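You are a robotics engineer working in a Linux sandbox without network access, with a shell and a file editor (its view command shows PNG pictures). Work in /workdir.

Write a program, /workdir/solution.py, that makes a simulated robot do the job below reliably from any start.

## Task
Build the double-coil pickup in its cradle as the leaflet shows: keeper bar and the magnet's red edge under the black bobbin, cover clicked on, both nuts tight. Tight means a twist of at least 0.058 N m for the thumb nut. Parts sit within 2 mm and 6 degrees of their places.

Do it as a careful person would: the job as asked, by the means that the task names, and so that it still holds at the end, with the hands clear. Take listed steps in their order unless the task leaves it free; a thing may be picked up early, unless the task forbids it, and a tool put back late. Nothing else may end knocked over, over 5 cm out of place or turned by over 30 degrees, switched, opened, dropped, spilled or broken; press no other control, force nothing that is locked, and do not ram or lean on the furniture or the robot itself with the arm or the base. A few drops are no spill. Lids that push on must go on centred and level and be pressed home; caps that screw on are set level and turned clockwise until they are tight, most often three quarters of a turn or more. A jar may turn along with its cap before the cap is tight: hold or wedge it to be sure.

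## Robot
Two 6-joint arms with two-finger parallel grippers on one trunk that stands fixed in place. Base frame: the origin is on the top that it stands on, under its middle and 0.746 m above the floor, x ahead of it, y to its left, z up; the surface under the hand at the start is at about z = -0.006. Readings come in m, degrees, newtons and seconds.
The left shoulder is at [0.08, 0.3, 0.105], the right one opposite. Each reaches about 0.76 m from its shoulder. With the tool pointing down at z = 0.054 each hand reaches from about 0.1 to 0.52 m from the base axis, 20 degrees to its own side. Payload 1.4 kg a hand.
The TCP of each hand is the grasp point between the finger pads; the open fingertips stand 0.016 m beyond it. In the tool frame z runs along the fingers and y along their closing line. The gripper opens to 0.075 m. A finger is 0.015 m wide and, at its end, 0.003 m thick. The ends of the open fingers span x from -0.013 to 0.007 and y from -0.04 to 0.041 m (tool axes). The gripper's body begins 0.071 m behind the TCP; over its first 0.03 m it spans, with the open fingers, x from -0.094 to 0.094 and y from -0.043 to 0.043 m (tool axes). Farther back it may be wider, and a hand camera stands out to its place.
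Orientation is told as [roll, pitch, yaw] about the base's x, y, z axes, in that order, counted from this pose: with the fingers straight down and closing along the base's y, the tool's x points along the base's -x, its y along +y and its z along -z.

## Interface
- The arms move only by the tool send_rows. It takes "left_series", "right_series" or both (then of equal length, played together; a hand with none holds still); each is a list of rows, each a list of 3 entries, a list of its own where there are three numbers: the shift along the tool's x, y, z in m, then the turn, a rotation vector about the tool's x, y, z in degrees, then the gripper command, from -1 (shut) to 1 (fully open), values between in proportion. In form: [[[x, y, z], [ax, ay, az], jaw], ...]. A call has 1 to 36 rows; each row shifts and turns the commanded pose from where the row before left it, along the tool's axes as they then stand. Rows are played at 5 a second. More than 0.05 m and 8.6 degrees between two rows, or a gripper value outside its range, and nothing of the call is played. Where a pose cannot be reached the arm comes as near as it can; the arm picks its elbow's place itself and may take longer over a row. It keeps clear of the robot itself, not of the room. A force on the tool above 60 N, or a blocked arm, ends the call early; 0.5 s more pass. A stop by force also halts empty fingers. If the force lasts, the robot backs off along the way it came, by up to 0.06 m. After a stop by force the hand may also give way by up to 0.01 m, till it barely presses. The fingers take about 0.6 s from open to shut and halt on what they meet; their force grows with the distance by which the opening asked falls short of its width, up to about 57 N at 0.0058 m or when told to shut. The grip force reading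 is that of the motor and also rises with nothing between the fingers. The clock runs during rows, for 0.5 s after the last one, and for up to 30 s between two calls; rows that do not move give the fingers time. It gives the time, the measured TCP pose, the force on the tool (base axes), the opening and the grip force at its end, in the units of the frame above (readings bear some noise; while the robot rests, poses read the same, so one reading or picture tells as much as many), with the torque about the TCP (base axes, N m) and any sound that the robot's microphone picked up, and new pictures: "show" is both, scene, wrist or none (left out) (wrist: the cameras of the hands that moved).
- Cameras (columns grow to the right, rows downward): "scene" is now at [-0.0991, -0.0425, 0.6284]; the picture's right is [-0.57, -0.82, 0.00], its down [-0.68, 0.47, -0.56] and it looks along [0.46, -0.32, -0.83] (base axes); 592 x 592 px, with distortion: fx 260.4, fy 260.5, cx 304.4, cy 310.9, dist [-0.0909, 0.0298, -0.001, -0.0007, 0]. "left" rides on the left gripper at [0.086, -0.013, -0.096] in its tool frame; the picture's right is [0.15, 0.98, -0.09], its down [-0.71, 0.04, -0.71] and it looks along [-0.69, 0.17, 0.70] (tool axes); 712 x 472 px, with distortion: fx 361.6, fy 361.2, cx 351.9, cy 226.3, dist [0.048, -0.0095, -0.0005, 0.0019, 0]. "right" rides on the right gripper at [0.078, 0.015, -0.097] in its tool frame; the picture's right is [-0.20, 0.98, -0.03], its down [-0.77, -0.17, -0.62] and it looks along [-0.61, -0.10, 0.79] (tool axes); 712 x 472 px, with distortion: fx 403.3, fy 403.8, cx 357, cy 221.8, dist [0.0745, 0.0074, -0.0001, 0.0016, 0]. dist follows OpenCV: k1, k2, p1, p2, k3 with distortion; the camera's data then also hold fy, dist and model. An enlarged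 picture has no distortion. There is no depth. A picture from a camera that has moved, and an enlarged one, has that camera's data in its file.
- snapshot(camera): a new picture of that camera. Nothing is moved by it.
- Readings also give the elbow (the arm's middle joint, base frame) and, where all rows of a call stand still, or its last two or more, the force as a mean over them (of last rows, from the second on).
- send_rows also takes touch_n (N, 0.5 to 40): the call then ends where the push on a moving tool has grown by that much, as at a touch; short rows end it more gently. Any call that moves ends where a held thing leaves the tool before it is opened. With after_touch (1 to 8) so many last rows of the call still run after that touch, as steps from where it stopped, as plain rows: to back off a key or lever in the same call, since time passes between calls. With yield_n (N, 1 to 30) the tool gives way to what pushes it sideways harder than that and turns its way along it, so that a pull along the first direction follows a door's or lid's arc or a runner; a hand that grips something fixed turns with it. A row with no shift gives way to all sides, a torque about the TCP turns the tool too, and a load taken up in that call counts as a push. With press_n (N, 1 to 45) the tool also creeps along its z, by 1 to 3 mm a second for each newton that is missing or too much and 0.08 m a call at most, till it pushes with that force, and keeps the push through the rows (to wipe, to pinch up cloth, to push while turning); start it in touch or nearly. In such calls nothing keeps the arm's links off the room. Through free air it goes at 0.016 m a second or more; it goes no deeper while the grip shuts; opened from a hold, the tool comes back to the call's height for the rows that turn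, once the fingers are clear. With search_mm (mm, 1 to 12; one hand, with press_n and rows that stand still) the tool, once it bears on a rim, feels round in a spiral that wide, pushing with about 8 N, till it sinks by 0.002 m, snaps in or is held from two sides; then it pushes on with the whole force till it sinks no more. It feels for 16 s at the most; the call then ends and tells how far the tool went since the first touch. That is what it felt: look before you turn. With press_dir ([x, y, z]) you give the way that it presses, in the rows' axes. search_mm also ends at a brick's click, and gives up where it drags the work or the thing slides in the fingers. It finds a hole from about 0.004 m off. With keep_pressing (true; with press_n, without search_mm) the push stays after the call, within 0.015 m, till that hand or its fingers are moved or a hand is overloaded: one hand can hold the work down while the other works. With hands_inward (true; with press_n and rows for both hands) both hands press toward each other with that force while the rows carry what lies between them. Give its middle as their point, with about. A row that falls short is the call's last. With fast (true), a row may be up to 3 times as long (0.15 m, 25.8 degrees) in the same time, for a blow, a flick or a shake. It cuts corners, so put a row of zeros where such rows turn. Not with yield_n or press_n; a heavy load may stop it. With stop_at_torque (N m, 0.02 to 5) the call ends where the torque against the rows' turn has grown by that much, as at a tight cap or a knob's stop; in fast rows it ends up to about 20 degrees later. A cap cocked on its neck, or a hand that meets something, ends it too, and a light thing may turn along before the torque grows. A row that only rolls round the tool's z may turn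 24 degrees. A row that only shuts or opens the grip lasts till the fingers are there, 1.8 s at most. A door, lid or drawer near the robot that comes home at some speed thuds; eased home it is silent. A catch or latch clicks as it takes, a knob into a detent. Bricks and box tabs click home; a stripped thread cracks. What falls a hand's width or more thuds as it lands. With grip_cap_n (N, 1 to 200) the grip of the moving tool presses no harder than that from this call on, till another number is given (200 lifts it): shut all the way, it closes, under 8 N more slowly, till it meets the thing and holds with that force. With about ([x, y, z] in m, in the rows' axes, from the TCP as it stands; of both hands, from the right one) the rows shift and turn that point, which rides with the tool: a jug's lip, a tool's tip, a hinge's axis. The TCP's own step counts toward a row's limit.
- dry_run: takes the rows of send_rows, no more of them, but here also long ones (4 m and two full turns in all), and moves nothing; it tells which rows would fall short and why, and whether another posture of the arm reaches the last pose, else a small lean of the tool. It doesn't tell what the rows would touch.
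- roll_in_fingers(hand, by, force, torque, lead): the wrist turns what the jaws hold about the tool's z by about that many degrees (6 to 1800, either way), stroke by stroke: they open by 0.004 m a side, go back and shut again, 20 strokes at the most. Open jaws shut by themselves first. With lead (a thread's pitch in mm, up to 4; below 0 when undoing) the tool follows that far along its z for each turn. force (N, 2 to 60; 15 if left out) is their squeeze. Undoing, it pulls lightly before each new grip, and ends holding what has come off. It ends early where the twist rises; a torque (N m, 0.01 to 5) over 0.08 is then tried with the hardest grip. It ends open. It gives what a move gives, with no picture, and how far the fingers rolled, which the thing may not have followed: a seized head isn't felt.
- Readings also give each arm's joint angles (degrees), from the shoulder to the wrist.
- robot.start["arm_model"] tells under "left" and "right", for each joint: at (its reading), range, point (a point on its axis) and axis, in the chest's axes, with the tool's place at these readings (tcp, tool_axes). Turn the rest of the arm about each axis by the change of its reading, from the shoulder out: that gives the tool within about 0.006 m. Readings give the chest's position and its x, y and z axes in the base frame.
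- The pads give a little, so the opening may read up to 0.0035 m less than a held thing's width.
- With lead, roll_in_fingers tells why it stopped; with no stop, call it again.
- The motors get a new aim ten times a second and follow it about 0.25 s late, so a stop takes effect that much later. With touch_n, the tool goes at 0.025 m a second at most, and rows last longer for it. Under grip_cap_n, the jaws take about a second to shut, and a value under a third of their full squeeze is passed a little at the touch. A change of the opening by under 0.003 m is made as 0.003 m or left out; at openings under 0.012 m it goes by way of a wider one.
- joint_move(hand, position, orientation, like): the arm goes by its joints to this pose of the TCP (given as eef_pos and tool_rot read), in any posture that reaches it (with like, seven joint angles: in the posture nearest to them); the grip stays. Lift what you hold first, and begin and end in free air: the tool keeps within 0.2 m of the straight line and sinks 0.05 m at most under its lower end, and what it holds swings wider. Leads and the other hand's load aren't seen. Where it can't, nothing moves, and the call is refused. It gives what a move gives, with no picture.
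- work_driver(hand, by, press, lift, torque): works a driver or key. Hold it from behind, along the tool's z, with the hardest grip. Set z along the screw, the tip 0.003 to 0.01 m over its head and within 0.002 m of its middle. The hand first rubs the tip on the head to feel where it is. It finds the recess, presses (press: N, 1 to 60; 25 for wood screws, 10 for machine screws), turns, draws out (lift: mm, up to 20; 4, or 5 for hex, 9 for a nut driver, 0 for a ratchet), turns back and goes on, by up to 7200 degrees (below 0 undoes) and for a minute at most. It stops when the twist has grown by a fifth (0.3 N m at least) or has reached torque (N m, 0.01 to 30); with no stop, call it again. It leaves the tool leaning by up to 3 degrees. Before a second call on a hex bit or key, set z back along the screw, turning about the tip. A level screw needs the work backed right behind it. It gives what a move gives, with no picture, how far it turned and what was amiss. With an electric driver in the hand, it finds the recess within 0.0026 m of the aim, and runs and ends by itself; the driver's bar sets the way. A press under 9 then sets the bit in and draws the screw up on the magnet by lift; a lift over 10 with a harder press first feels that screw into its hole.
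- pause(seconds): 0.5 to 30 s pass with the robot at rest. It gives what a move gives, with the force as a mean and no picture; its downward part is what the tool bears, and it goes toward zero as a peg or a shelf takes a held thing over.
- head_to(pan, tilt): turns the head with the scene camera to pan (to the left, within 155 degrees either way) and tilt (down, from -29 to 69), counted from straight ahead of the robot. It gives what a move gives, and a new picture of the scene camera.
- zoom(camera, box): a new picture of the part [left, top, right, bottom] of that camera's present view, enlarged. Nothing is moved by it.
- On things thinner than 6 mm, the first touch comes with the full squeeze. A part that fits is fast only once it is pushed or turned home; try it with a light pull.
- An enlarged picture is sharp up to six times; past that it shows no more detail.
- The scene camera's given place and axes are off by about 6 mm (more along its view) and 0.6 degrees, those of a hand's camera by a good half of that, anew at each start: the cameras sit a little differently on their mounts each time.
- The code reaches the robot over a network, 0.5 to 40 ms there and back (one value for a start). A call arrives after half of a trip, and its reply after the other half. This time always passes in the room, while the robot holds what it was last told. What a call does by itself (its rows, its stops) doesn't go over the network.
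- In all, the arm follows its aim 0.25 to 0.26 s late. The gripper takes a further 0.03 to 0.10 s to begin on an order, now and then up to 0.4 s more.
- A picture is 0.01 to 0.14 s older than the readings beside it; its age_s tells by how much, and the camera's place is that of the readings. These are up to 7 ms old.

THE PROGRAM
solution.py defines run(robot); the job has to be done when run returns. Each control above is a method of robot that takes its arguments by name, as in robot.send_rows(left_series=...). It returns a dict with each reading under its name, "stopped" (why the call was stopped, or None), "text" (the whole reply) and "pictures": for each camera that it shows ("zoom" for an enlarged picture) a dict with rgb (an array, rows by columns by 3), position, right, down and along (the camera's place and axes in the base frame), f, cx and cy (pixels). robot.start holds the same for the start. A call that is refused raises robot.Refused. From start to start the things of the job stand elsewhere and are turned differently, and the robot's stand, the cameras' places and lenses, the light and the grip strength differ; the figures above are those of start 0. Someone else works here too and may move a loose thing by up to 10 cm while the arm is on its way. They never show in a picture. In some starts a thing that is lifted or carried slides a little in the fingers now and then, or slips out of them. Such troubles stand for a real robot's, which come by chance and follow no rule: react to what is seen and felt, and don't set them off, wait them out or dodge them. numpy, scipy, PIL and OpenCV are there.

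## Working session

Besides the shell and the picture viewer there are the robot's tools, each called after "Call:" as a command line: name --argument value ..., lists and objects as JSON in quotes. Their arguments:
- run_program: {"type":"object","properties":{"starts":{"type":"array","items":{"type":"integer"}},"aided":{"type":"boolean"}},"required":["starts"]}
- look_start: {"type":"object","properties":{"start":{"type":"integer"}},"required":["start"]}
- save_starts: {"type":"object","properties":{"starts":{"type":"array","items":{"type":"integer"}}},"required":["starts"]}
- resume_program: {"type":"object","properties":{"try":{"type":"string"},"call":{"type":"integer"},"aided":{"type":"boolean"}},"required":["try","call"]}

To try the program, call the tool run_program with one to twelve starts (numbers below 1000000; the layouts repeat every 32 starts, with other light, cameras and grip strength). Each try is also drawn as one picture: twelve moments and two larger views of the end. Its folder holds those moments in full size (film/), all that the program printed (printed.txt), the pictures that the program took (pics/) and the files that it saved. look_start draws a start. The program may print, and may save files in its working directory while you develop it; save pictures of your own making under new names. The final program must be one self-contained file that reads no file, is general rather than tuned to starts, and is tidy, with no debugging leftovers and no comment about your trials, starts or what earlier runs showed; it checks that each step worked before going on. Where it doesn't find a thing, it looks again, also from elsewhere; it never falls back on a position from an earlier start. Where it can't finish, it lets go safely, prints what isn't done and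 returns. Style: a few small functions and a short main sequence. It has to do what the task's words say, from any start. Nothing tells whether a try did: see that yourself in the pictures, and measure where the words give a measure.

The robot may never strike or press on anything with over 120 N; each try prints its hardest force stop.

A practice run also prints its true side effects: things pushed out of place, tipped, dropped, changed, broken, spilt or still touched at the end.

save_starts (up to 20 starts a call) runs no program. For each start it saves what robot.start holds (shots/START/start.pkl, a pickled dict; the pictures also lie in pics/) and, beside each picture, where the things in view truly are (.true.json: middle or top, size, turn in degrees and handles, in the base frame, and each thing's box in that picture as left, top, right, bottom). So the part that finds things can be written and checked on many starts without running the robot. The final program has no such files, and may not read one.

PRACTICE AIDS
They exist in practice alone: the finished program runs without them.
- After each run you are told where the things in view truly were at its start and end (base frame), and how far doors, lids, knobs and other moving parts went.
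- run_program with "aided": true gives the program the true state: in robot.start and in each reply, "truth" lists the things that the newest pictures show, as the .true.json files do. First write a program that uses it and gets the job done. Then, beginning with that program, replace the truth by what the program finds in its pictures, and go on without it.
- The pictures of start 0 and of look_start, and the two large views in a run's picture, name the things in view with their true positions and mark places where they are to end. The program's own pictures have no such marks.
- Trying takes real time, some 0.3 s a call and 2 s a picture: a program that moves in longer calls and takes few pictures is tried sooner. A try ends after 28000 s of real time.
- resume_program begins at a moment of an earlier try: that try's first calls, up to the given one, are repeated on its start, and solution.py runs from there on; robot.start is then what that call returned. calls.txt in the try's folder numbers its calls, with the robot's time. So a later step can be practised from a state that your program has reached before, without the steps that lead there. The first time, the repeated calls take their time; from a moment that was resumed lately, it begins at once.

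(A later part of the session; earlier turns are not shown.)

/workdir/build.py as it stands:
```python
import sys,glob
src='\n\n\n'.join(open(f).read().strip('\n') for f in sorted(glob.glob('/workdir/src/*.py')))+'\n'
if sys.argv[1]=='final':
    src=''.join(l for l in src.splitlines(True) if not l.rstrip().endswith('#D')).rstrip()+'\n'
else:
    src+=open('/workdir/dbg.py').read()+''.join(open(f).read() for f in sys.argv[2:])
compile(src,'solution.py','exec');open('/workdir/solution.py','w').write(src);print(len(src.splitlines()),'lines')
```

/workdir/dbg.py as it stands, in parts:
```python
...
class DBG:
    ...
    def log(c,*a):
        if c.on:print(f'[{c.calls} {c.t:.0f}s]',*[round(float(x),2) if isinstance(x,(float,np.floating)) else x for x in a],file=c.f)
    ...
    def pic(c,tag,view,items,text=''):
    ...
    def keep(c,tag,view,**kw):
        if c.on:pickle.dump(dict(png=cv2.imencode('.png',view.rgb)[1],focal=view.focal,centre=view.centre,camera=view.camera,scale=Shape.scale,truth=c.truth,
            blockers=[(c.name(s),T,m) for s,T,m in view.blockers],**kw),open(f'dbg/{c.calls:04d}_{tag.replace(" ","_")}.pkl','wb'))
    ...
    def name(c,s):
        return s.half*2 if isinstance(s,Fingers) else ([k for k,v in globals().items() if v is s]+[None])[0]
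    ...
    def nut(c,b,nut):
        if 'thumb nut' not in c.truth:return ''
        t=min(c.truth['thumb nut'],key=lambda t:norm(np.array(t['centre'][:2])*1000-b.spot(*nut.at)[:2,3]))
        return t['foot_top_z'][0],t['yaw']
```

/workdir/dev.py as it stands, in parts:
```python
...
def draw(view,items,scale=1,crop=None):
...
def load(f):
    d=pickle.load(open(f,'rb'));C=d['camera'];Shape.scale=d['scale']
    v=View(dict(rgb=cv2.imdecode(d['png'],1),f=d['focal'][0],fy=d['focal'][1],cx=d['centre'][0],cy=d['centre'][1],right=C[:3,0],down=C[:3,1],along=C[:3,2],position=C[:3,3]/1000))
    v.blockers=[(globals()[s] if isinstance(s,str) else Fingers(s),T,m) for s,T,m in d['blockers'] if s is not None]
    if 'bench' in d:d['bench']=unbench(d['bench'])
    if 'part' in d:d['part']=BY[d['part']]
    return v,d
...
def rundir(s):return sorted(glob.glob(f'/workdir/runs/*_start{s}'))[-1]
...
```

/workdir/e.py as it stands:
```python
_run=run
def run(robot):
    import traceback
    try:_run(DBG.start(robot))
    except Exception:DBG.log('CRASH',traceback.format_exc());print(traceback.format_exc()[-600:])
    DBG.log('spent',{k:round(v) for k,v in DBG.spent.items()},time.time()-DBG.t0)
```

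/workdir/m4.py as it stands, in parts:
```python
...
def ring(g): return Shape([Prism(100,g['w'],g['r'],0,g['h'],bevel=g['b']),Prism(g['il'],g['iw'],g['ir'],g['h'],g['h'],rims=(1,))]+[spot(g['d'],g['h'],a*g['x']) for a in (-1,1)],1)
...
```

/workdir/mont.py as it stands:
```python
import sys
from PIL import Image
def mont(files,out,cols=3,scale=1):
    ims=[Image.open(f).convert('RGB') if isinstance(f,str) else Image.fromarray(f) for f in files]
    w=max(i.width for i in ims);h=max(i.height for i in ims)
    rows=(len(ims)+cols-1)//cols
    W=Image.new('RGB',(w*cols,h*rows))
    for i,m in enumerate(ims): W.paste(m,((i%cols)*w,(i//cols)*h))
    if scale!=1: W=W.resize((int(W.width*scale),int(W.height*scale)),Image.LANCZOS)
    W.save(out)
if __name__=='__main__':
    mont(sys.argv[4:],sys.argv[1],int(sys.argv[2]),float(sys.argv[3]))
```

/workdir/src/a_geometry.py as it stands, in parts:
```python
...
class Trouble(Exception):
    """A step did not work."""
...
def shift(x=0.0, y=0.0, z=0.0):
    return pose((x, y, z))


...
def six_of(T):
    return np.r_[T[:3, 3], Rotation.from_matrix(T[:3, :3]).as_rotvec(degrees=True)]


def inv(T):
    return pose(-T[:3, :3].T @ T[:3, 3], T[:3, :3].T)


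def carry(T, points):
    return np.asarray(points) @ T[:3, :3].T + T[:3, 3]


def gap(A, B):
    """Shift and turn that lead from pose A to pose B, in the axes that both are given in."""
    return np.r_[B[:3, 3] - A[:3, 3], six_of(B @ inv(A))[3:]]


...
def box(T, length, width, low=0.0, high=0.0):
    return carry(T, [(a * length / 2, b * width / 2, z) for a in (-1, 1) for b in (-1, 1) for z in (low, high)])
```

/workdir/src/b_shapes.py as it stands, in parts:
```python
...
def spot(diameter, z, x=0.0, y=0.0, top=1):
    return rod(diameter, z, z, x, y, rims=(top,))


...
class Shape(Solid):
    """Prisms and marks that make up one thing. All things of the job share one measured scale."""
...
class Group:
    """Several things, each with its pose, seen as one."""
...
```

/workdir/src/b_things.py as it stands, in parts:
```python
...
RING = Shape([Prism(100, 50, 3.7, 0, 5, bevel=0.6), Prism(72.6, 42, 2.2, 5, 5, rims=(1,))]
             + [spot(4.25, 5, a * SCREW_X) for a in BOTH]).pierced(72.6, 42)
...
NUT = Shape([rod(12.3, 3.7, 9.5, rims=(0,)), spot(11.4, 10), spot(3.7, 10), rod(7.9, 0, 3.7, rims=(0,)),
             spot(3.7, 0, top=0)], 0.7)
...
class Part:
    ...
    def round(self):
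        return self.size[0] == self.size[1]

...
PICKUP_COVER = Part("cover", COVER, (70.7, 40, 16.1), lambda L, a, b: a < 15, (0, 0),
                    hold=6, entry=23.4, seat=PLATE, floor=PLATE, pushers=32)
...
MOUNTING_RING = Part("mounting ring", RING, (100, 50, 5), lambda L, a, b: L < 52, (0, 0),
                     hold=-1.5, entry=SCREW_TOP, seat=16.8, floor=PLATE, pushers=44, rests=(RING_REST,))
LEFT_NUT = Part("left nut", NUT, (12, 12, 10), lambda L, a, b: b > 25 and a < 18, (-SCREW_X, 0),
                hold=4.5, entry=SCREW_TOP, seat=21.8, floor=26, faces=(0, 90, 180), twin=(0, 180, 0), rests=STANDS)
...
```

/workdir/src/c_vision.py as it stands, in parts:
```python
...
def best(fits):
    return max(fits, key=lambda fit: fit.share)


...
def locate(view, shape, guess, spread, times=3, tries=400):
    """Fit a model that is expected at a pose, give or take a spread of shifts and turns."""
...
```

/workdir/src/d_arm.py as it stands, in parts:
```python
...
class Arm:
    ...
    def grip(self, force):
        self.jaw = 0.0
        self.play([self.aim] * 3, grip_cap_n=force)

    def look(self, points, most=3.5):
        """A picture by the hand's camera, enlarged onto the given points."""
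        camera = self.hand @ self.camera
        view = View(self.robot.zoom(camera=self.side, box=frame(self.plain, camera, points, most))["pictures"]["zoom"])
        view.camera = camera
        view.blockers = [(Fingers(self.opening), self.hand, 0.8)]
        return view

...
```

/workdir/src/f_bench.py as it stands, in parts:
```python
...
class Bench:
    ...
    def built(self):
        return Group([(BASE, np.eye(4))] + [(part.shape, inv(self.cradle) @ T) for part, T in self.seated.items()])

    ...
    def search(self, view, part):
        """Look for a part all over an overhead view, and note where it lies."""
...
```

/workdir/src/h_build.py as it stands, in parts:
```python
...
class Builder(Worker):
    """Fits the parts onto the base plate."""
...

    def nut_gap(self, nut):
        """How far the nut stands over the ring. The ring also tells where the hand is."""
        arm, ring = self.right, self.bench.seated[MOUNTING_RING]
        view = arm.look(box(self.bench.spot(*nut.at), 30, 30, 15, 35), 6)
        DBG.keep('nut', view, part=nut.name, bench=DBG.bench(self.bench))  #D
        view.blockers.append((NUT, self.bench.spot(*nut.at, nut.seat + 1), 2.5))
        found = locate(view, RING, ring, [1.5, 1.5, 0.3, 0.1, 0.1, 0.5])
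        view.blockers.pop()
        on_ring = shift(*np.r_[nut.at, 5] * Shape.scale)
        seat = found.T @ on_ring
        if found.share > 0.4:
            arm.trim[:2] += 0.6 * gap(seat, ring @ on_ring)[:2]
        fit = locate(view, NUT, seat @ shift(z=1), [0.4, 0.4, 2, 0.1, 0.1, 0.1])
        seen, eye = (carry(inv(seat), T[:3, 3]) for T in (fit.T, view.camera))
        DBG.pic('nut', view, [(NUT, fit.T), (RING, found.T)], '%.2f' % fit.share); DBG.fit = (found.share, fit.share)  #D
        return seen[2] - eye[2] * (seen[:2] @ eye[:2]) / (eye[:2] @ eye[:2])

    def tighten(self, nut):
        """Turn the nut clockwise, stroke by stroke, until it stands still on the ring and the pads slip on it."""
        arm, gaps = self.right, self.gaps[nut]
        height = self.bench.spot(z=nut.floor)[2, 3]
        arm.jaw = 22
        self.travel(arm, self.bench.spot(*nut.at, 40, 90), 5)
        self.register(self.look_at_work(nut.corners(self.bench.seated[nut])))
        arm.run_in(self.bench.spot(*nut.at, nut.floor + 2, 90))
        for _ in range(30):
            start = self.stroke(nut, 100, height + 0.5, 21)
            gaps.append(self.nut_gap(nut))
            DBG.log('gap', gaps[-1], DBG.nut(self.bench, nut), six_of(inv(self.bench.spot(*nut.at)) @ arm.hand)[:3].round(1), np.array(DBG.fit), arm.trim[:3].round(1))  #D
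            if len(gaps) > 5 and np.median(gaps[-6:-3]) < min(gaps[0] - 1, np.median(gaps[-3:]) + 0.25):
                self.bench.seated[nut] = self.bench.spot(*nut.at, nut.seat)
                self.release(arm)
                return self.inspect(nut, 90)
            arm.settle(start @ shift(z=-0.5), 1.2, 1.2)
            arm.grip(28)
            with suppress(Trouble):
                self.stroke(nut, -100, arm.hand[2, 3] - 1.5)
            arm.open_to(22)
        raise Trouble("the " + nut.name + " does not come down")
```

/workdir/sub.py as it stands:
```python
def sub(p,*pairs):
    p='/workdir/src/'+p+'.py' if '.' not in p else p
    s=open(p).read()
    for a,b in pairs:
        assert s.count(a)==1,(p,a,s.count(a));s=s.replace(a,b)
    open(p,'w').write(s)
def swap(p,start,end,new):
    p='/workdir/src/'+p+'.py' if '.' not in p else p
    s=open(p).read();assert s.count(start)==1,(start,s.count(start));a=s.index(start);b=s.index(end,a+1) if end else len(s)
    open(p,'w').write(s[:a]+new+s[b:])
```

```bash
cd /workdir; cat > t8.py <<'E'
from dev import *
# share/count of the registration in the saved watch pictures
ims=[]
for s in sys.argv[1:]:
    out=[]
    for f in sorted(glob.glob(rundir(s)+'/dbg/*_watch.pkl')):
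        d=pickle.load(open(f,'rb'))
        if d['part'] not in('cover','mounting ring'):continue
        v,d=load(f);part=d['part'];b=d['bench']
        own=locate(v,Group([(part.shape,d['held'])]),d['hand'],[1,.3,.5,.4,1,.4])
        v.blockers.append((part.shape,own.T@d['held'],.8))
        fit=locate(v,b.built(),b.cradle,[1.2,1.2,.4,.15,.15,.5],2)
        out.append('%s %.2f/%d %s'%(part.name[0],fit.share,fit.count,six_of(inv(b.cradle)@fit.T)[[0,1,2,5]].round(1)))
        if part.shape is RING and len(ims)<len(sys.argv):im=draw(v,[(b.built(),fit.T)])
    ims.append(im);print(s,' | '.join(out))
mont(ims[:4],'tmp/a.png',2)
E
python3 t8.py 112 140 105 113 190 142 85 92 139 120
```

```text
112 c 0.77/271 [0.1 0.5 0.  0.1] | c 0.83/211 [-0.2 -0.   0.   0. ] | c 0.86/190 [-0.1  0.2  0.   0. ] | m 0.75/357 [-0.2  0.3  0.   0.2] | m 0.74/358 [0.4 0.4 0.  0. ] | m 0.78/363 [ 0.8  0.9 -0.1  0.1] | m 0.80/359 [ 0.5  0.7 -0.   0.1] | m 0.76/361 [ 0.6  0.5 -0.   0.1] | m 0.76/363 [0.6 0.6 0.  0.1] | m 0.77/360 [ 0.7  0.7 -0.   0.1] | m 0.78/357 [ 0.1  0.4 -0.   0.2]
140 c 0.66/327 [-0.2  0.4  0.  -0. ] | c 0.68/262 [-0.5  0.5  0.1  0. ] | c 0.74/252 [ 0.3 -0.2  0.  -0. ] | m 0.67/592 [0.3 0.1 0.  0. ] | m 0.65/359 [-0.2 -0.2 -0.   0. ] | m 0.61/365 [-0.2 -0.2  0.2  0.1]
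105 c 0.69/355 [-0.1  0.7 -0.   0.1] | c 0.79/260 [-0.5 -0.2  0.   0.1] | c 0.76/260 [ 0.7 -0.6 -0.   0.1] | c 0.87/223 [-0.5 -0.1 -0.   0.2] | m 0.61/370 [ 0.3  0.1  0.2 -0.2] | m 0.65/370 [ 0.4 -0.5  0.2 -0.2]
113 c 0.65/242 [ 0.5 -0.6  0.   0.1] | c 0.68/255 [ 0.8  0.2  0.  -0. ] | c 0.72/237 [-0.6 -0.3  0.   0.1] | m 0.48/369 [ 0.4 -0.  -0.  -0.2] | m 0.44/515 [ 0.5 -1.3 -0.1 -0. ] | m 0.47/507 [ 0.3 -1.2  0.2 -0.4] | m 0.58/437 [-0.5 -0.9  0.2 -0.3]
190 c 0.67/387 [ 0.4  0.4 -0.   0. ] | c 0.77/286 [-0.3  0.1 -0.   0. ] | c 0.76/248 [-0.  0. -0. -0.] | m 0.73/520 [ 0.4  0.1 -0.   0. ] | m 0.79/440 [0.  0.1 0.2 0. ] | m 0.77/362 [0.3 0.1 0.2 0. ]
142 c 0.64/348 [ 0.5  0.4 -0.1  0. ] | c 0.72/283 [-0.   0.1 -0.  -0. ] | c 0.79/225 [-0.5 -0.1 -0.   0. ] | m 0.75/469 [-0.3 -0.3  0.  -0. ] | m 0.70/372 [ 0.   0.3  0.2 -0. ] | m 0.64/366 [0.5 0.1 0.3 0.1]
85 c 0.78/284 [ 0.9  1.2 -0.1  0.1] | c 0.82/249 [-0.6 -0.5 -0.  -0. ] | c 0.80/228 [ 0.2 -0.1 -0.  -0.1] | m 0.74/410 [-0.5 -0.4  0.4  0. ] | m 0.63/347 [-0.1 -0.5  0.4  0. ] | m 0.77/414 [ 0.2 -0.5  0.3 -0. ]
92 c 0.69/328 [-0.   1.1  0.  -0.1] | c 0.76/251 [-0.1 -0.1  0.  -0. ] | c 0.77/242 [-0.1 -0.1  0.  -0.1] | m 0.58/481 [-0.2  0.3  0.1  0.4] | m 0.50/400 [ 0.4 -0.2  0.1  0.1] | m 0.59/417 [-0.2 -0.1  0.2  0.3]
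139 c 0.59/353 [-0.3  0.6  0.   0. ] | c 0.69/264 [-0.2 -0.2  0.   0. ] | c 0.75/246 [-0.6 -0.2  0.   0.1] | m 0.51/386 [-0.4  0.2 -0.  -0.1] | m 0.56/410 [ 0.8  0.6  0.  -0.4] | m 0.62/349 [ 0.2  0.3  0.  -0.3]
120 c 0.67/364 [0.8 0.4 0.  0.1] | c 0.79/253 [-0.3 -0.3  0.1  0.2] | c 0.82/232 [0.1 0.1 0.  0.2] | m 0.63/401 [ 0.  -0.4  0.1  0.2] | m 0.58/524 [0.4 0.3 0.1 0.4] | m 0.60/467 [0.7 0.3 0.2 0.6]
```

View /workdir/tmp/a.png

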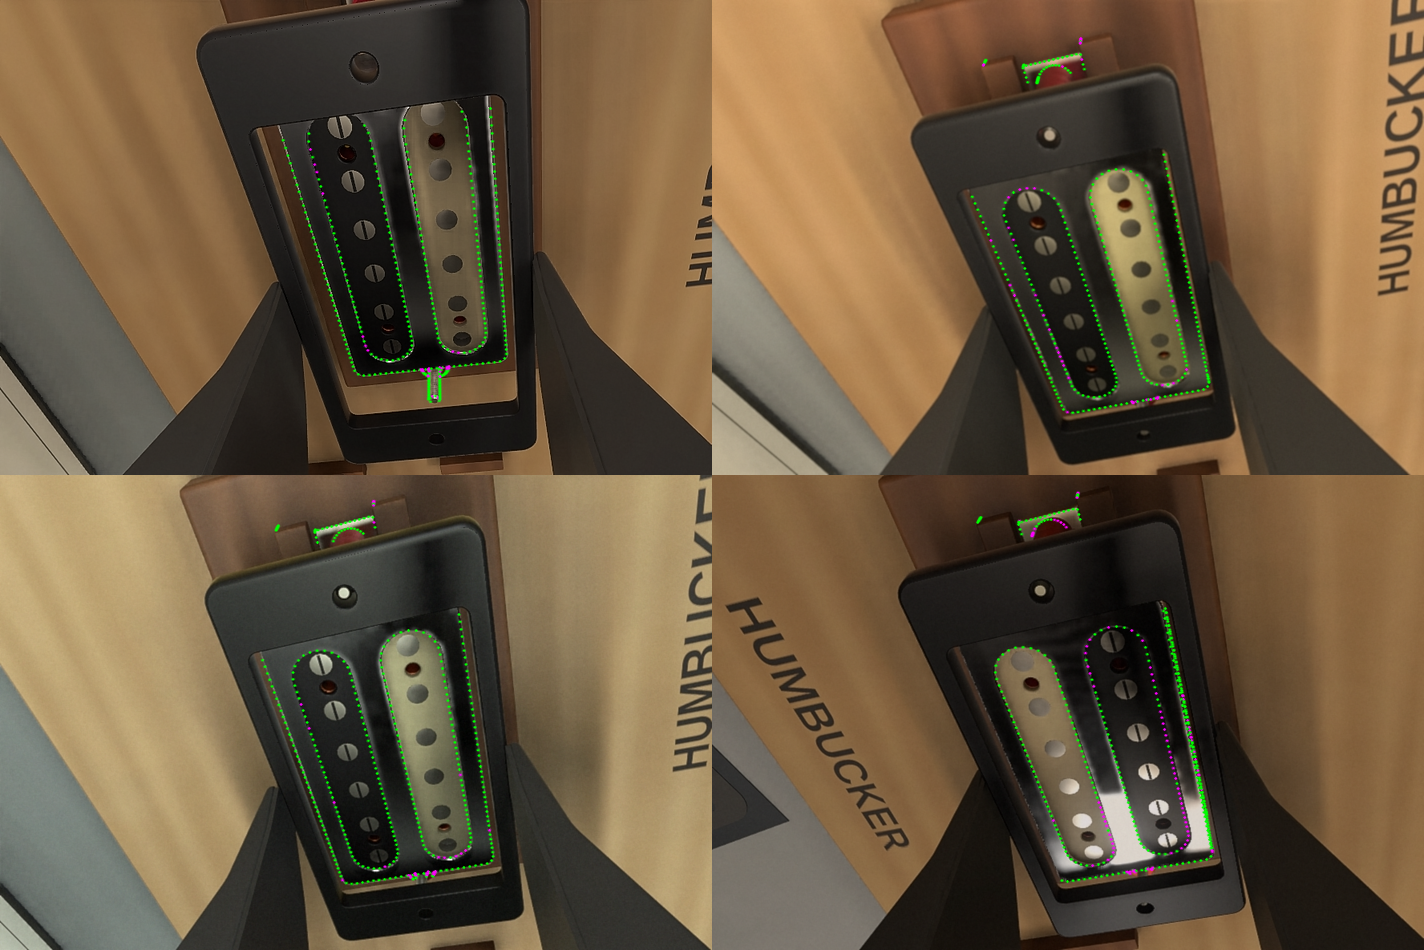

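```bash
cd /workdir; awk -F'[][ ]' '$2>=466 && $2<=490' runs/038_start105/log.txt | cut -c1-170; echo; awk -F'[][ ]' '$2>=166 && $2<=215' runs/038_start113/log.txt | cut -c1-170 | grep -v lead; echo; awk -F'[][ ]' '$2>=575 && $2<=612' runs/038_start113/log.txt | cut -c1-170;  ./L 113 INSPECT | tail -3; for s in 140 105 113; do ./L $s "\] gap" 60 | awk '{printf "%s/%s ", $4,$6} END {print ""}'; done
```

```text
[466 750s] measure mounting ring 0.8 [ 0.22 -0.3   0.5   0.01  0.24  0.21] z -2.11
[470 756s] settle 0 [ 0.42 -0.54  0.54]
[471 758s] gripped 50.6 51.29 [ 0.06 -0.97 -0.55 -0.01 -0.08 -0.12] 0.97
[475 769s] SLID 0.64 0.76 [ 0.44 -0.43 -6.37 -0.02 -2.07  0.54]
[475 769s] watch 0.64 0.76 held [ 0. -0.  0.  0.] 0.7 trim [-0.4  0.4  0. ] off [ 1.6 -1.  32.3 -0.  -2.2  0.8] F -0.03
[480 778s] settle 5 [-0.01 -0.03  0.08]
[484 782s] watch 0.66 0.67 held [-0.2  0.1  0.3  0.1] 0.57 trim [0.3 0.6 0. ] off [ 0.1  0.3 28.1  0.1  0.   0. ] F -0.61
[490 792s] SUNK mounting ring pecks 1 [-0.2  0.1 17.4 -0.  -0.1 -0.3] -0.61

[167 304s] INSPECT magnet 0.71 0.92 275 [ 0.4 -1.  -0.3  0.4  2.2  0.3] [41. 54. 34.]
[167 304s] PLAN black bobbin 0 right [0. 0. 3. 0. 0. 0.] spare 10 lean 0.01 None
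[170 310s] twins black bobbin 0 0.92 419 477.43 179 0.87 348 365.17
[170 310s] hover black bobbin 0.92 [ 0.1  1.6  0.9  0.  -0.   0.1] tilt 0.02
[172 313s] measure black bobbin 0.85 [-0.05  0.33  0.15 -0.06 -0.03  0.05] z -8.93
[180 326s] settle 4 [ 0.95 -0.28 -0.13]
[181 327s] gripped 17.7 18.53 [ 0.55  1.12  0.13 -0.1  -0.05  0.08] 0.25
[182 332s] TEXT send_rows stopped in row 21 (right hand): the held thing left the tool; the commanded pose is now the measured one
[182 332s] TROUBLE stopped in row 21 (right hand): the held thing left the tool; the commanded pose is now the measured one
[186 342s] TEXT snapshot taken
[194 342s] board now 0.69 [ 0.16  0.06 -0.   -0.    0.    0.01]
[195 342s] TEXT snapshot taken
[203 342s] board now 0.69 [ 0.15  0.05 -0.   -0.    0.    0.  ]
[203 342s] twins black bobbin 88 0.41 352 39.83 91 0.46 354 145.47
[203 342s] twins black bobbin 90 0.32 298 -17.15 90 0.38 356 18.02
[203 342s] twins black bobbin 86 0.39 353 26.52 93 0.43 355 129.87
[203 342s] twins black bobbin 89 0.43 354 60.12 90 0.46 356 150.2
[203 342s] twins black bobbin 92 0.44 354 66.42 88 0.48 352 164.24
[206 373s] twins black bobbin 61 0.57 284 125.71 118 0.61 351 184.21
[206 373s] twins black bobbin 89 0.43 293 46.31 90 0.34 363 -10.49
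[206 373s] twins black bobbin 51 0.72 348 324.96 128 0.78 348 300.78
[206 373s] FOUND black bobbin 41 [0.61 0.43 0.72] [ -83.   13.   -2.   32.  -54. -116.] [27.  2.  4.]
[206 373s] PLAN black bobbin 47 right [  0.  -1.   5. -28. -28. -87.] spare 10 lean 15.69 [ 127.   40.   -8.    6.  -24. -148.]
[209 409s] twins black bobbin 51 0.75 435 351.66 128 0.8 365 329.04
[209 409s] hover black bobbin 0.75 [-0.6  0.2 -0.4  2.   1.9  1.6] tilt 51.33
[211 414s] measure black bobbin 0.69 [-0.11  0.34 -0.31 -0.5  -0.07 -0.25] z -2.15
[215 419s] settle 0 [ 0.75 -0.15  0.26]

[584 1093s] ground -0.63 2.34
[586 1094s] measure right nut 0.59 [-1.19  1.41  0.84 -0.05 -0.02 -0.01] z -2.2
[586 1094s] settle 0 [ 0.42 -0.39  0.43]
[587 1096s] gripped 12.1 12.87 [ 2.06 -0.36  1.27 -0.38  0.09 -0.02] 0.24
[590 1106s] SLID 0.51 0.86 [ 1.05 -0.13  2.71  0.04  0.15  0.01]
[590 1106s] watch 0.51 0.86 held [-0.  0. -0.  0.] 0.7 trim [ 0.4  0.1 -0.4] off [ 0.4 -1.  42.3  0.1 -0.   0.4] F -0.36
[592 1110s] settle 2 [-0.1  -0.53 -0.81]
[593 1110s] watch 0.83 0.12 held [ 0. -0.  0. -0.] 0.69 trim [ 0.6  0.4 -0.4] off [ 0.8  0.4 33.2  0.1 -0.1  0.2] F -0.13
[594 1112s] settle 1 [ 0.08 -0.17 -0.86]
[599 1118s] watch 0.76 0.81 held [ 0.  -0.  -0.  -0.1] 0.67 trim [ 0.9 -0.2 -0.5] off [-0.4 -0.6 27.9 -0.1  0.  -0. ] F -1.03
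[605 1128s] SUNK right nut pecks 2 [-0.3 -0.7 24.9 -0.4  0.1 -0.1] 5.47
[610 1139s] INSPECT right nut 0.71 0.69 100 [ 0.2 -0.   3.2  0.4 -0.4  0. ] [56.  8. 53.]
[610 1139s] INSPECT right nut 0.71 0.69 100 [0.2 -0. 3.2 0.4 -0.4 0.] [56. 8. 53.]
[710 1316s] INSPECT right nut 0.6 0.53 113 [0.1 0.2 0.5 -0.1 -0.3 0.] [55. 7. 51.]
[806 1487s] INSPECT left nut 0.57 0.76 113 [-0.1 0. 0.1 0.4 0.7 0.] [51. 5. 50.]
3.73/161.0) 3.44/-39.0) 3.17/122.0) 2.94/-78.0) 2.71/83.0) 2.2/-117.0) 2.0/44.0) 1.73/-155.0) 1.45/6.0) 1.54/167.0) 1.31/-32.0) 1.03/130.0) 0.79/67.0) 0.81/64.0) 0.8/63.0) 0.93/60.0) 2.15/-83.0) 1.76/77.0) 1.59/-122.0) 0.75/39.0) 0.48/-160.0) 0.2/0.0) -0.0/160.0) -0.33/-40.0) -0.31/121.0) -0.95/-79.0) -1.21/81.0) -1.44/-118.0) 4.5/161.0) 4.37/132.0) 
2.78/-80.0) 2.85/81.0) 2.55/-119.0) 2.25/42.0) 2.01/-157.0) 1.71/3.0) 1.39/164.0) 0.83/-36.0) 0.44/130.0) 0.22/-2.0) 0.23/-6.0) 0.21/-8.0) -0.1/-9.0) 1.42/-140.0) 1.1/19.0) 0.88/179.0) 0.51/-22.0) 0.17/137.0) -0.07/-62.0) -0.16/98.0) -0.63/-102.0) -0.94/56.0) -1.05/-86.0) -1.01/-91.0) -1.03/-92.0) -1.14/-119.0) 
2.41/-154.0) 2.77/7.0) 2.15/168.0) 1.7/-31.0) 1.96/129.0) 1.52/-68.0) 1.27/92.0) 0.8/-103.0) 0.51/58.0) 0.23/-139.0) 0.17/21.0) -0.54/-175.0) -0.6/123.0) -0.54/121.0) -0.53/120.0) -0.56/119.0) 2.12/-80.0) 1.9/80.0) 1.55/-118.0) 1.34/42.0) 0.94/-156.0) 0.62/4.0) 0.32/168.0) 0.01/-32.0) -0.26/131.0) -0.59/-69.0) -0.84/94.0) -1.0/-107.0) -1.1/174.0) -1.13/171.0) -1.22/170.0) -1.14/169.0) 
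```

```bash
cd /workdir; cat > t9.py <<'E'
import glob,re,numpy as np
np.set_printoptions(precision=2,suppress=True,linewidth=200)
for f in sorted(glob.glob('/workdir/runs/0[3-9]*/log.txt')):
    S=[[]]
    for l in open(f):
        m=re.search(r'\] gap (\S+) (?:\((\S+), (\S+)\))?',l)
        if m:S[-1].append((float(m[1]),float(m[3] or 0)))
        elif 'INSPECT' in l or 'watch' in l:S.append([])
    for s in S:
        if len(s)<7:continue
        g,y=np.array(s).T
        cut=[0]+[i+1 for i in np.where(np.diff(g)>1.3)[0] if len(g)-i>6]+[len(g)]
        for a,b in zip(cut,cut[1:]):
            G=g[a:b];d=(-np.diff(y[a:b]))%360;n=int(np.argmax(d<170))+1
            if n<4:print(f[14:27],'?',d.round());continue
            x=np.arange(n);r=G[:n]-np.polyval(np.polyfit(x,G[:n],1),x)
            D=[np.median(G[i-6:i-3])-np.median(G[i-3:i]) for i in range(6,n+1)]
            print(f[14:27],'free',n,'extra',len(G)-n,'slope %.2f sd %.2f minD %.2f'%(np.polyfit(x,G[:n],1)[0],r.std(),min(D,default=9)),G[n:],d[n-1:].round())
E
python3 t9.py
```

```text
034_start104/ free 10 extra 4 slope -0.27 sd 0.14 minD 0.65 [0.69 0.69 0.71 0.66] [117.   6.   2.  27.]
034_start104/ free 10 extra 3 slope -0.29 sd 0.02 minD 0.81 [0.57 0.55 0.59] [127.   1.   1.]
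034_start109/ free 11 extra 18 slope -0.25 sd 0.13 minD 0.35 [ 0.84  0.85  0.82  1.82  1.58  1.31  0.56  0.3   0.02 -0.29 -0.59 -0.83 -1.14 -1.38 -1.51 -1.47 -1.05 -1.53] [124.   8.   5.   3. 200. 199. 201. 200. 202. 203. 199. 201. 201. 201. 138.   1.   6.  27.]
034_start97/l free 12 extra 4 slope -0.24 sd 0.20 minD 0.40 [0.19 0.12 0.12 0.06] [85. 30.  4.  2.]
034_start97/l free 12 extra 4 slope -0.31 sd 0.17 minD 0.50 [-1.37 -0.72 -1.41 -1.17] [108.   2.  16.   3.]
034_start99/l free 13 extra 20 slope -0.27 sd 0.11 minD 0.49 [ 0.93  0.89  0.88  2.06  2.05  1.83  1.53  1.28  1.06  0.72  0.5   0.18 -0.1  -0.37 -0.59 -0.87 -0.95 -0.89 -0.92 -0.88] [ 68.   5.   1. 196. 200. 199. 199. 199. 199. 199. 198. 200. 198. 201. 198. 200.  86.   3.   1.   2.]
035_start120/ free 13 extra 4 slope -0.29 sd 0.04 minD 0.78 [0.73 0.7  0.77 0.76] [56.  5.  2.  2.]
035_start120/ free 13 extra 3 slope -0.26 sd 0.41 minD 0.55 [ 0.37 -0.76  0.42] [64.  2.  1.]
035_start139/ free 13 extra 4 slope -0.30 sd 0.07 minD 0.67 [0.31 0.32 0.34 0.31] [149.  15.   2.   1.]
035_start139/ free 13 extra 4 slope -0.33 sd 0.23 minD 0.75 [-0.51 -0.4  -0.57 -0.56] [150.   1.  18.   6.]
037_start142/ free 12 extra 4 slope -0.37 sd 0.18 minD 0.65 [-0.17 -0.07 -0.06 -0.17] [40. 30.  6.  1.]
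037_start142/ free 12 extra 4 slope -0.27 sd 0.05 minD 0.72 [0.17 0.09 0.04 0.04] [64.  5.  1. 17.]
037_start190/ free 10 extra 3 slope -0.31 sd 0.18 minD 0.68 [0.4  0.42 0.38] [61.  8.  3.]
037_start190/ free 10 extra 3 slope -0.26 sd 0.04 minD 0.78 [0.31 0.28 0.28] [46. 12. 10.]
037_start85/l free 10 extra 3 slope -0.32 sd 0.10 minD 0.79 [0.26 0.3  0.26] [18.  4.  1.]
037_start85/l free 10 extra 3 slope -0.29 sd 0.05 minD 0.80 [0.11 0.03 0.1 ] [20. 29.  1.]
037_start92/l free 12 extra 4 slope -0.32 sd 0.05 minD 0.88 [0.81 0.8  0.89 0.93] [110.  10.   1.   1.]
037_start92/l free 12 extra 4 slope -0.31 sd 0.04 minD 0.84 [0.85 0.86 0.94 0.92] [127.   8.   2.   1.]
038_start105/ free 9 extra 4 slope -0.30 sd 0.16 minD 0.77 [ 0.22  0.23  0.21 -0.1 ] [132.   4.   2.   1.]
038_start105/ free 9 extra 4 slope -0.29 sd 0.07 minD 0.67 [-1.05 -1.01 -1.03 -1.14] [142.   5.   1.  27.]
038_start113/ free 12 extra 4 slope -0.28 sd 0.20 minD 0.63 [-0.6  -0.54 -0.53 -0.56] [62.  2.  1.  1.]
038_start113/ free 12 extra 4 slope -0.30 sd 0.06 minD 0.85 [-1.1  -1.13 -1.22 -1.14] [79.  3.  1.  1.]
038_start140/ free 12 extra 4 slope -0.25 sd 0.13 minD 0.42 [0.79 0.81 0.8  0.93] [63.  3.  1.  3.]
038_start140/ free 12 extra 2 slope -0.32 sd 0.17 minD 0.53 [4.5  4.37] [81. 29.]
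```

```bash
cd /workdir; ./L 140 "\] gap" 120 | tail -7; ./P <<'E'
import glob
from mont import mont
fs=sorted(glob.glob('runs/038_start140/dbg/*_nut.jpg'))
mont([fs[-14],fs[-4],fs[-3],fs[-1]],'tmp/a.png',2,0.8)
E
```

```text
[643 1120s] gap -0.33 (0.039, -40.0) [0.1 2. 26.9] [0.58 0.52] [1.1 -5.7 -0.4]
[649 1131s] gap -0.31 (0.039, 121.0) [0.1 2. 26.9] [0.45 0.56] [1. -5.5 -0.4]
[656 1144s] gap -0.95 (0.039, -79.0) [-0.1 1.7 26.5] [0.59 0.56] [1. -5.5 -0.4]
[663 1156s] gap -1.21 (0.038, 81.0) [-0.1 1.1 26.4] [0.6 0.55] [1. -5.6 -0.4]
[668 1165s] gap -1.44 (0.038, -118.0) [-0.1 1.8 26.8] [0.53 0.48] [1.2 -5.7 -0.4]
[674 1176s] gap 4.5 (0.038, 161.0) [0.4 2.7 25.9] [0.34 0.23] [1.2 -5.7 -0.4]
[680 1187s] gap 4.37 (0.038, 132.0) [1.1 1.6 25.6] [0.34 0.24] [1.2 -5.7 -0.4]
```

View /workdir/tmp/a.png

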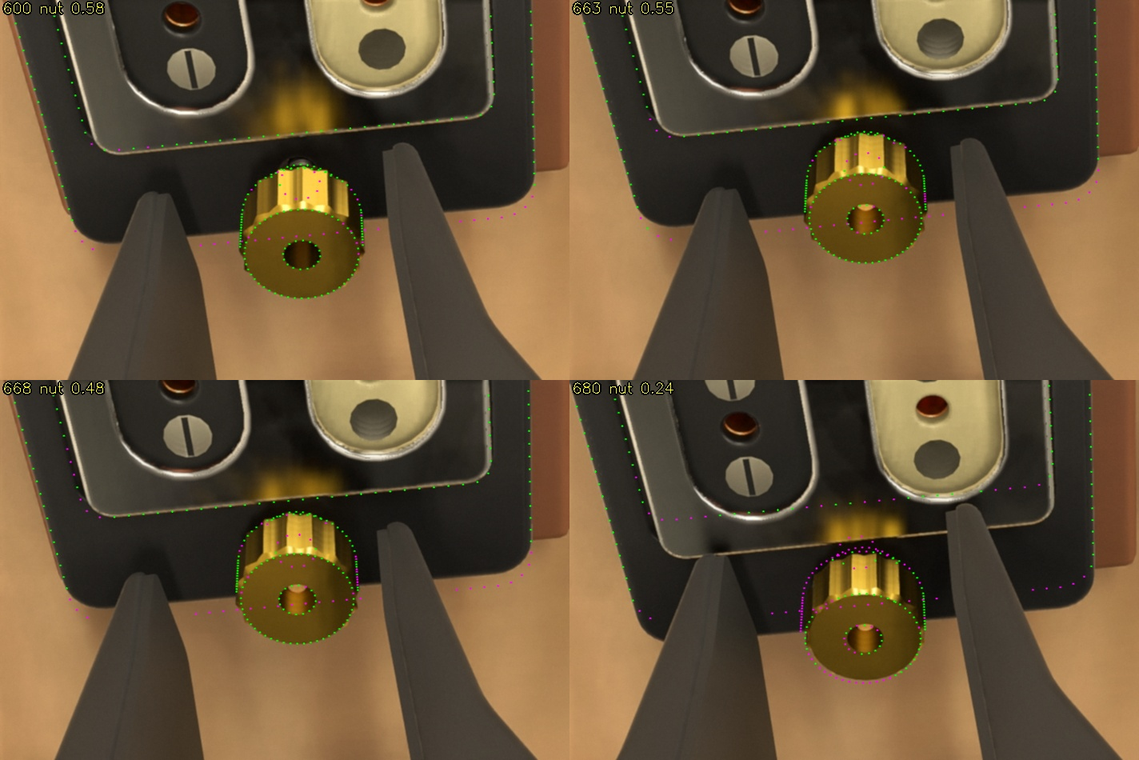

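```bash
cd /workdir; ./L 140 "\] gap" 120 | awk '{print $1,$(NF-2),$(NF-1),$NF}' | tr '\n' ' '; cat > t10.py <<'E'
from dev import *
for s in sys.argv[1:]:
    R=defaultdict(list)
    for f in sorted(glob.glob(rundir(s)+'/dbg/*_nut.pkl')):
        v,d=load(f);nut=d['part'];b=d['bench']
        v.blockers.append((NUT,b.spot(*nut.at,nut.seat+1),2.5))
        top=Group([(p.shape,inv(b.cradle)@b.seated[p]) for p in (PICKUP_COVER,MOUNTING_RING)])
        found=locate(v,top,b.cradle,[2,2,.5,.1,.1,.5])
        v.blockers.pop();seat=found.T@shift(*np.r_[nut.at,nut.seat]*Shape.scale)
        fit=locate(v,NUT,seat@shift(z=1),[.4,.4,2,.1,.1,.1])
        seen,eye=(carry(inv(seat),T[:3,3]) for T in (fit.T,v.camera))
        R[nut.name].append((seen[2]-eye[2]*(seen[:2]@eye[:2])/(eye[:2]@eye[:2]),found.share,fit.share))
    for k,r in R.items():r=np.array(r);print(s,r[:,0],r[:,1].min().round(2),r[:,2].min().round(2))
E
echo; python3 t10.py 140 109 97 120 & python3 t10.py 113 139 105 99 ; wait
```

```text
[500 [-0.8 -0.8 0.2] [506 [-0.9 -1.2 0.2] [512 [-0.8 -1. 0.2] [519 [-0.8 -1.4 0.2] [524 [-0.7 -1.2 0.2] [530 [-1. -1.5 0.2] [537 [-1.1 -1.6 0.2] [542 [-1. -1.6 0.2] [547 [-0.9 -1.2 0.2] [554 [-0.6 -1. 0.2] [561 [-0.5 -1.3 0.2] [566 [-0.2 -1.3 0.2] [572 [0. -1. 0.2] [579 [0.1 -1.1 0.2] [585 [-0. -1.3 0.2] [590 [1.4 -2.8 0.2] [600 [1.7 -4.1 -0.4] [605 [1.2 -4.8 -0.4] [610 [1.5 -5. -0.4] [617 [1.3 -5.4 -0.4] [623 [1.2 -5.4 -0.4] [631 [1.2 -5.6 -0.4] [637 [1.1 -5.7 -0.4] [643 [1.1 -5.7 -0.4] [649 [1. -5.5 -0.4] [656 [1. -5.5 -0.4] [663 [1. -5.6 -0.4] [668 [1.2 -5.7 -0.4] [674 [1.2 -5.7 -0.4] [680 [1.2 -5.7 -0.4] 
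113 [3.24 3.22 2.93 2.53 2.22 2.06 1.72 1.47 1.13 0.82 0.62 0.06 0.02 0.14 0.05 0.14] 0.5 0.55
113 [ 3.13  2.92  2.63  2.25  2.03  1.73  1.32  1.13  0.74  0.45  0.25 -0.04 -0.07 -0.09 -0.08 -0.09] 0.63 0.57
139 [ 3.67  3.34  3.02  2.68  2.43  2.09  1.79  1.56  1.3   0.95  0.52  0.26 -0.09 -0.23 -0.24 -0.23 -0.26] 0.68 0.55
139 [ 3.43  3.16  2.89  2.61  2.32  2.1   1.76  1.51  1.25  0.97  0.73  0.48  0.14  0.02 -0.01 -0.05 -0.1 ] 0.4 0.57
105 [ 2.18  1.93  1.65  1.32  1.07  0.79  0.48  0.18 -0.18 -0.67 -0.78 -0.67 -0.73] 0.61 0.51
105 [ 2.35  2.05  1.77  1.43  1.15  0.88  0.56  0.29  0.   -0.1  -0.1  -0.12 -0.14] 0.53 0.59
99 [4.   3.85 3.59 3.49 3.14 2.62 2.69 2.47 2.27 1.72 1.48 1.27 1.03 0.97 0.97 0.94] 0.64 0.6
99 [ 3.18  2.76  2.53  2.32  1.99  1.73  2.    1.2   0.89  0.65  0.36  0.17 -0.13 -0.17 -0.15 -0.12 -0.13] 0.51 0.55
140 [3.07 2.79 2.55 2.5  2.22 1.59 1.39 1.15 0.94 0.79 0.53 0.3  0.09 0.28 0.07 0.21] 0.57 0.5
140 [ 3.02  2.74  2.47  2.16  1.91  1.63  1.35  1.06  0.77  0.51  0.21 -0.04  0.03  0.02] 0.54 0.54
109 [ 2.6   2.16  2.01  1.76  1.08  1.16  0.75  0.84  0.66  0.13 -0.03 -0.14 -0.25 -0.23] 0.59 0.53
109 [ 2.71  2.48  2.2   1.94  1.66  1.39  1.11  0.83  0.51  0.26 -0.01 -0.11 -0.1  -0.14 -0.14] 0.6 0.61
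97 [ 3.06  2.75  2.67  2.4   1.96  1.88  1.52  1.33  1.15  0.87  0.64  0.02  0.07 -0.13 -0.02 -0.2 ] 0.57 0.57
97 [3.43 3.18 2.8  2.71 2.34 2.13 1.85 1.47 1.25 0.99 0.73 0.48 0.37 0.29 0.34 0.35] 0.53 0.59
120 [3.86 3.6  3.35 3.02 2.68 2.5  2.12 1.85 1.52 1.24 0.96 0.74 0.46 0.46 0.46 0.5  0.51] 0.61 0.54
120 [ 3.03  2.69  2.33  2.12  1.83  1.56  1.32  1.02  0.71  0.53  0.18 -0.11 -0.23 -0.26 -0.14 -0.36] 0.33 0.54
```

```bash
cd /workdir; cat > t10.py <<'E'
from dev import *
for s in sys.argv[1:]:
    R=defaultdict(list)
    for f in sorted(glob.glob(rundir(s)+'/dbg/*_nut.pkl')):
      for mode in 'AB':
        v,d=load(f);nut=d['part'];b=d['bench']
        if nut is LEFT_NUT and s not in('140','120'):continue
        if mode=='B':v.blockers.append((RING,b.seated.pop(MOUNTING_RING),.3))
        v.blockers.append((NUT,b.spot(*nut.at,nut.seat+1),2.5))
        built=b.built()
        found=locate(v,built,b.cradle,[1.2,1.2,.4,.15,.15,.5],2)
        if found.share<.5:found=best([found,locate(v,built,b.cradle,[3,3,.6,.2,.2,1],4)])
        v.blockers=v.blockers[:1];seat=found.T@shift(*np.r_[nut.at,nut.seat]*Shape.scale)
        fit=locate(v,NUT,seat@shift(z=1),[.4,.4,2,.1,.1,.1])
        seen,eye=(carry(inv(seat),T[:3,3]) for T in (fit.T,v.camera))
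        R[nut.name,mode].append((seen[2]-eye[2]*(seen[:2]@eye[:2])/(eye[:2]@eye[:2]),found.share,fit.share,(inv(b.cradle)@found.T)[2,3]))
    for k,r in R.items():r=np.array(r);print(s,k[1],r[:,0],r[:,1].min().round(2),r[:,2].min().round(2),r[:,3].mean().round(1),r[:,3].std().round(2))
E
python3 t10.py 140 109 120 & python3 t10.py 97 105 99 ; wait
```

```text
97 A [ 3.22  2.75  1.82  1.88  1.95  1.97  1.69  1.3   1.28  1.07  0.78  0.23  0.07 -0.06 -0.06 -0.11] 0.47 0.54 0.1 0.32
97 B [1.82 1.86 1.81 1.86 1.85 2.1  1.93 1.68 1.22 1.01 0.82 0.45 0.24 0.19 0.26 1.05] 0.47 0.54 0.1 0.19
105 A [ 2.19  1.94  1.66  1.33  1.08  0.79  0.47  0.18 -0.18 -0.67 -0.68 -0.67 -0.73] 0.53 0.55 -0.0 0.09
105 B [ 2.67  2.7   2.31  2.    1.81  1.48  1.12  1.    0.64  1.42  1.36  1.34 -0.27] 0.41 0.58 -0.0 0.1
99 A [3.77 3.65 3.51 3.16 2.86 2.13 2.04 2.01 1.68 1.27 1.22 0.77 0.5  0.55 0.55 0.45] 0.46 0.58 0.1 0.17
99 B [3.71 3.46 3.28 2.   2.   2.   2.13 1.94 2.2  1.16 1.43 1.27 0.37 0.57 0.57 0.47] 0.46 0.6 0.1 0.14
140 A [ 3.02  2.95  2.89  2.26  2.01  1.6   1.38  1.1   0.78  0.59  0.48  0.23 -0.02  0.06  0.04 -0.04] 0.38 0.56 0.1 0.23
140 B [3.02 2.97 3.02 2.99 2.95 2.41 2.1  2.91 2.83 1.27 1.05 0.54 0.6  0.66 0.64 0.24] 0.28 0.56 0.1 0.2
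140 A [ 3.15  3.16  3.14  3.15  1.91  1.62  1.35  1.06  0.77  0.5   0.21 -0.04  0.   -0.  ] 0.28 0.54 -0.1 0.15
140 B [ 3.14  3.16  2.44  2.13  1.85  1.57  1.62  1.    0.72  0.44  0.17  0.23 -0.26 -0.26] 0.34 0.58 0.2 0.27
109 A [ 2.61  2.16  2.    1.76  1.46  1.18  0.93  0.86  0.62  0.28 -0.01 -0.05 -0.2  -0.17] 0.51 0.52 0.1 0.07
109 B [3.59 1.91 1.91 1.9  2.25 1.92 1.76 1.59 1.45 1.11 0.84 0.49 0.9  0.53] 0.39 0.57 0.1 0.23
120 A [3.86 3.61 3.35 3.02 2.68 2.49 2.12 1.84 1.58 1.23 0.96 0.74 0.47 0.46 0.46 0.51 0.5 ] 0.42 0.53 0.1 0.11
120 B [2.98 3.69 2.24 2.25 2.22 2.1  2.2  2.15 1.95 1.69 2.23 1.15 1.73 0.86 1.62 0.89 0.83] 0.17 0.43 0.0 0.08
120 A [ 3.55  3.55  3.58  3.52  3.53  3.45  3.51  1.1   3.53  3.53  0.2  -0.08 -0.02 -0.18 -0.38 -0.14] 0.25 0.42 -0.1 0.1
120 B [ 3.56  3.55  3.57  1.98  3.51  3.44  1.16  0.9   0.61  0.29 -0.24 -0.22 -0.69 -0.53 -0.74 -0.52] 0.31 0.52 -0.1 0.18
```

```bash
cd /workdir; ./P <<'E'
from sub import *
swap('h_build',"    def nut_gap(self, nut):","    def tighten(self, nut):",'''    def nut_gap(self, nut):
        """How far the nut stands over the ring. The ring and the cover also tell where the hand is."""
        arm, bench, seat = self.right, self.bench, self.bench.spot(*nut.at, nut.seat)
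        view = arm.look(box(bench.spot(*nut.at), 30, 30, 15, 35), 6)
        DBG.keep('nut', view, part=nut.name, bench=DBG.bench(self.bench))  #D
        view.blockers.append((NUT, seat @ shift(z=1), 2.5))
        around = Group([(part.shape, inv(seat) @ bench.seated[part]) for part in (PICKUP_COVER, MOUNTING_RING)])
        found = locate(view, around, seat, [2.5, 2.5, 0.5, 0.1, 0.1, 0.7], 4)
        view.blockers.pop()
        if found.share > 0.35:
            arm.trim[:2] += 0.6 * gap(found.T, seat)[:2]
        fit = locate(view, NUT, found.T @ shift(z=1), [0.4, 0.4, 2, 0.1, 0.1, 0.1])
        DBG.pic('nut', view, [(NUT, fit.T), (around, found.T)], '%.2f' % fit.share); DBG.fit = (found.share, fit.share)  #D
        if fit.share < 0.3:
            raise Trouble("the " + nut.name + " is not between the fingers")
        seen, eye = (carry(inv(found.T), T[:3, 3]) for T in (fit.T, view.camera))
        return seen[2] - eye[2] * (seen[:2] @ eye[:2]) / (eye[:2] @ eye[:2])

''')
sub('h_build',("""            if len(gaps) > 5 and np.median(gaps[-6:-3]) < min(gaps[0] - 1, np.median(gaps[-3:]) + 0.25):
""","""            now = np.median(gaps[-4:])
            if len(gaps) > 7 and now < gaps[0] - 1 and abs(np.median(gaps[-8:-4]) - now) < 0.25:
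"""))
E
cat > t10.py <<'E'
from dev import *
from types import SimpleNamespace as N
for s in sys.argv[1:]:
    R=defaultdict(list)
    for f in sorted(glob.glob(rundir(s)+'/dbg/*_nut.pkl')):
        v,d=load(f);nut=d['part']
        try:g=Builder.nut_gap(N(right=N(look=lambda *a:v,trim=np.zeros(6)),bench=d['bench']),nut)
        except Trouble:g=99
        R[nut.name].append((g,*DBG.fit))
    for k,r in R.items():r=np.array(r);print(s,r[:,0],r[:,1].min().round(2),r[:,2].min().round(2))
E
python3 t10.py 140 109 120 & python3 t10.py 97 105 99 ; wait
```

```text
97 [ 3.04  2.74  2.7   2.39  1.77  1.88  1.41  1.34  1.17  0.95  0.64  0.01  0.06 -0.12 -0.01 -0.44] 0.53 0.55
97 [3.43 3.16 2.8  2.71 2.26 2.13 1.88 1.46 1.25 1.   0.73 0.36 0.38 0.37 0.33 0.34] 0.52 0.59
105 [ 2.18  1.93  1.66  1.32  1.08  0.79  0.48  0.18 -0.18 -0.67 -0.68 -0.67 -0.73] 0.66 0.52
105 [ 2.35  2.04  1.77  1.42  1.15  0.87  0.57  0.29  0.01 -0.14 -0.1  -0.19 -0.13] 0.57 0.59
99 [4.01 3.85 3.6  3.49 3.15 2.68 2.7  2.48 2.27 1.81 1.51 1.27 1.04 1.   1.   0.97] 0.69 0.59
99 [ 3.21  2.78  2.54  2.31  2.04  1.78  1.5   1.23  0.9   0.68  0.38  0.19 -0.11 -0.16 -0.13 -0.11 -0.11] 0.56 0.57
140 [3.19 2.79 2.54 2.5  2.22 1.59 1.39 1.14 0.94 0.79 0.51 0.31 0.17 0.34 0.27 0.22] 0.6 0.5
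140 [ 3.02  2.74  2.47  2.16  1.91  1.63  1.35  1.06  0.77  0.51  0.21 -0.04  0.02 -0.  ] 0.54 0.54
109 [ 2.6   2.14  2.02  1.77  1.42  1.16  0.75  0.85  0.67  0.28 -0.04 -0.13 -0.14 -0.21] 0.62 0.58
109 [ 2.72  2.48  2.2   1.94  1.67  1.38  1.11  0.83  0.53  0.27 -0.01 -0.11 -0.1  -0.14 -0.14] 0.61 0.61
120 [3.86 3.6  3.35 3.01 2.68 2.49 2.12 1.84 1.51 1.23 0.95 0.73 0.47 0.46 0.46 0.49 0.5 ] 0.63 0.55
120 [ 3.04  2.65  2.32  2.12  1.82  1.55  1.3   0.98  0.71  0.52  0.18 -0.11 -0.25 -0.33 -0.39 -0.37] 0.32 0.54
```

```bash
cd /workdir; ./P <<'E'
from sub import *
sub('h_build',("""            arm.grip(28)
""","""            arm.grip(28)
            if arm.opening < 0.7 * nut.size[0]:
                raise Trouble("the fingers missed the " + nut.name)
"""))
E
python3 build.py dev e.py
```

```text
1708 lines
```

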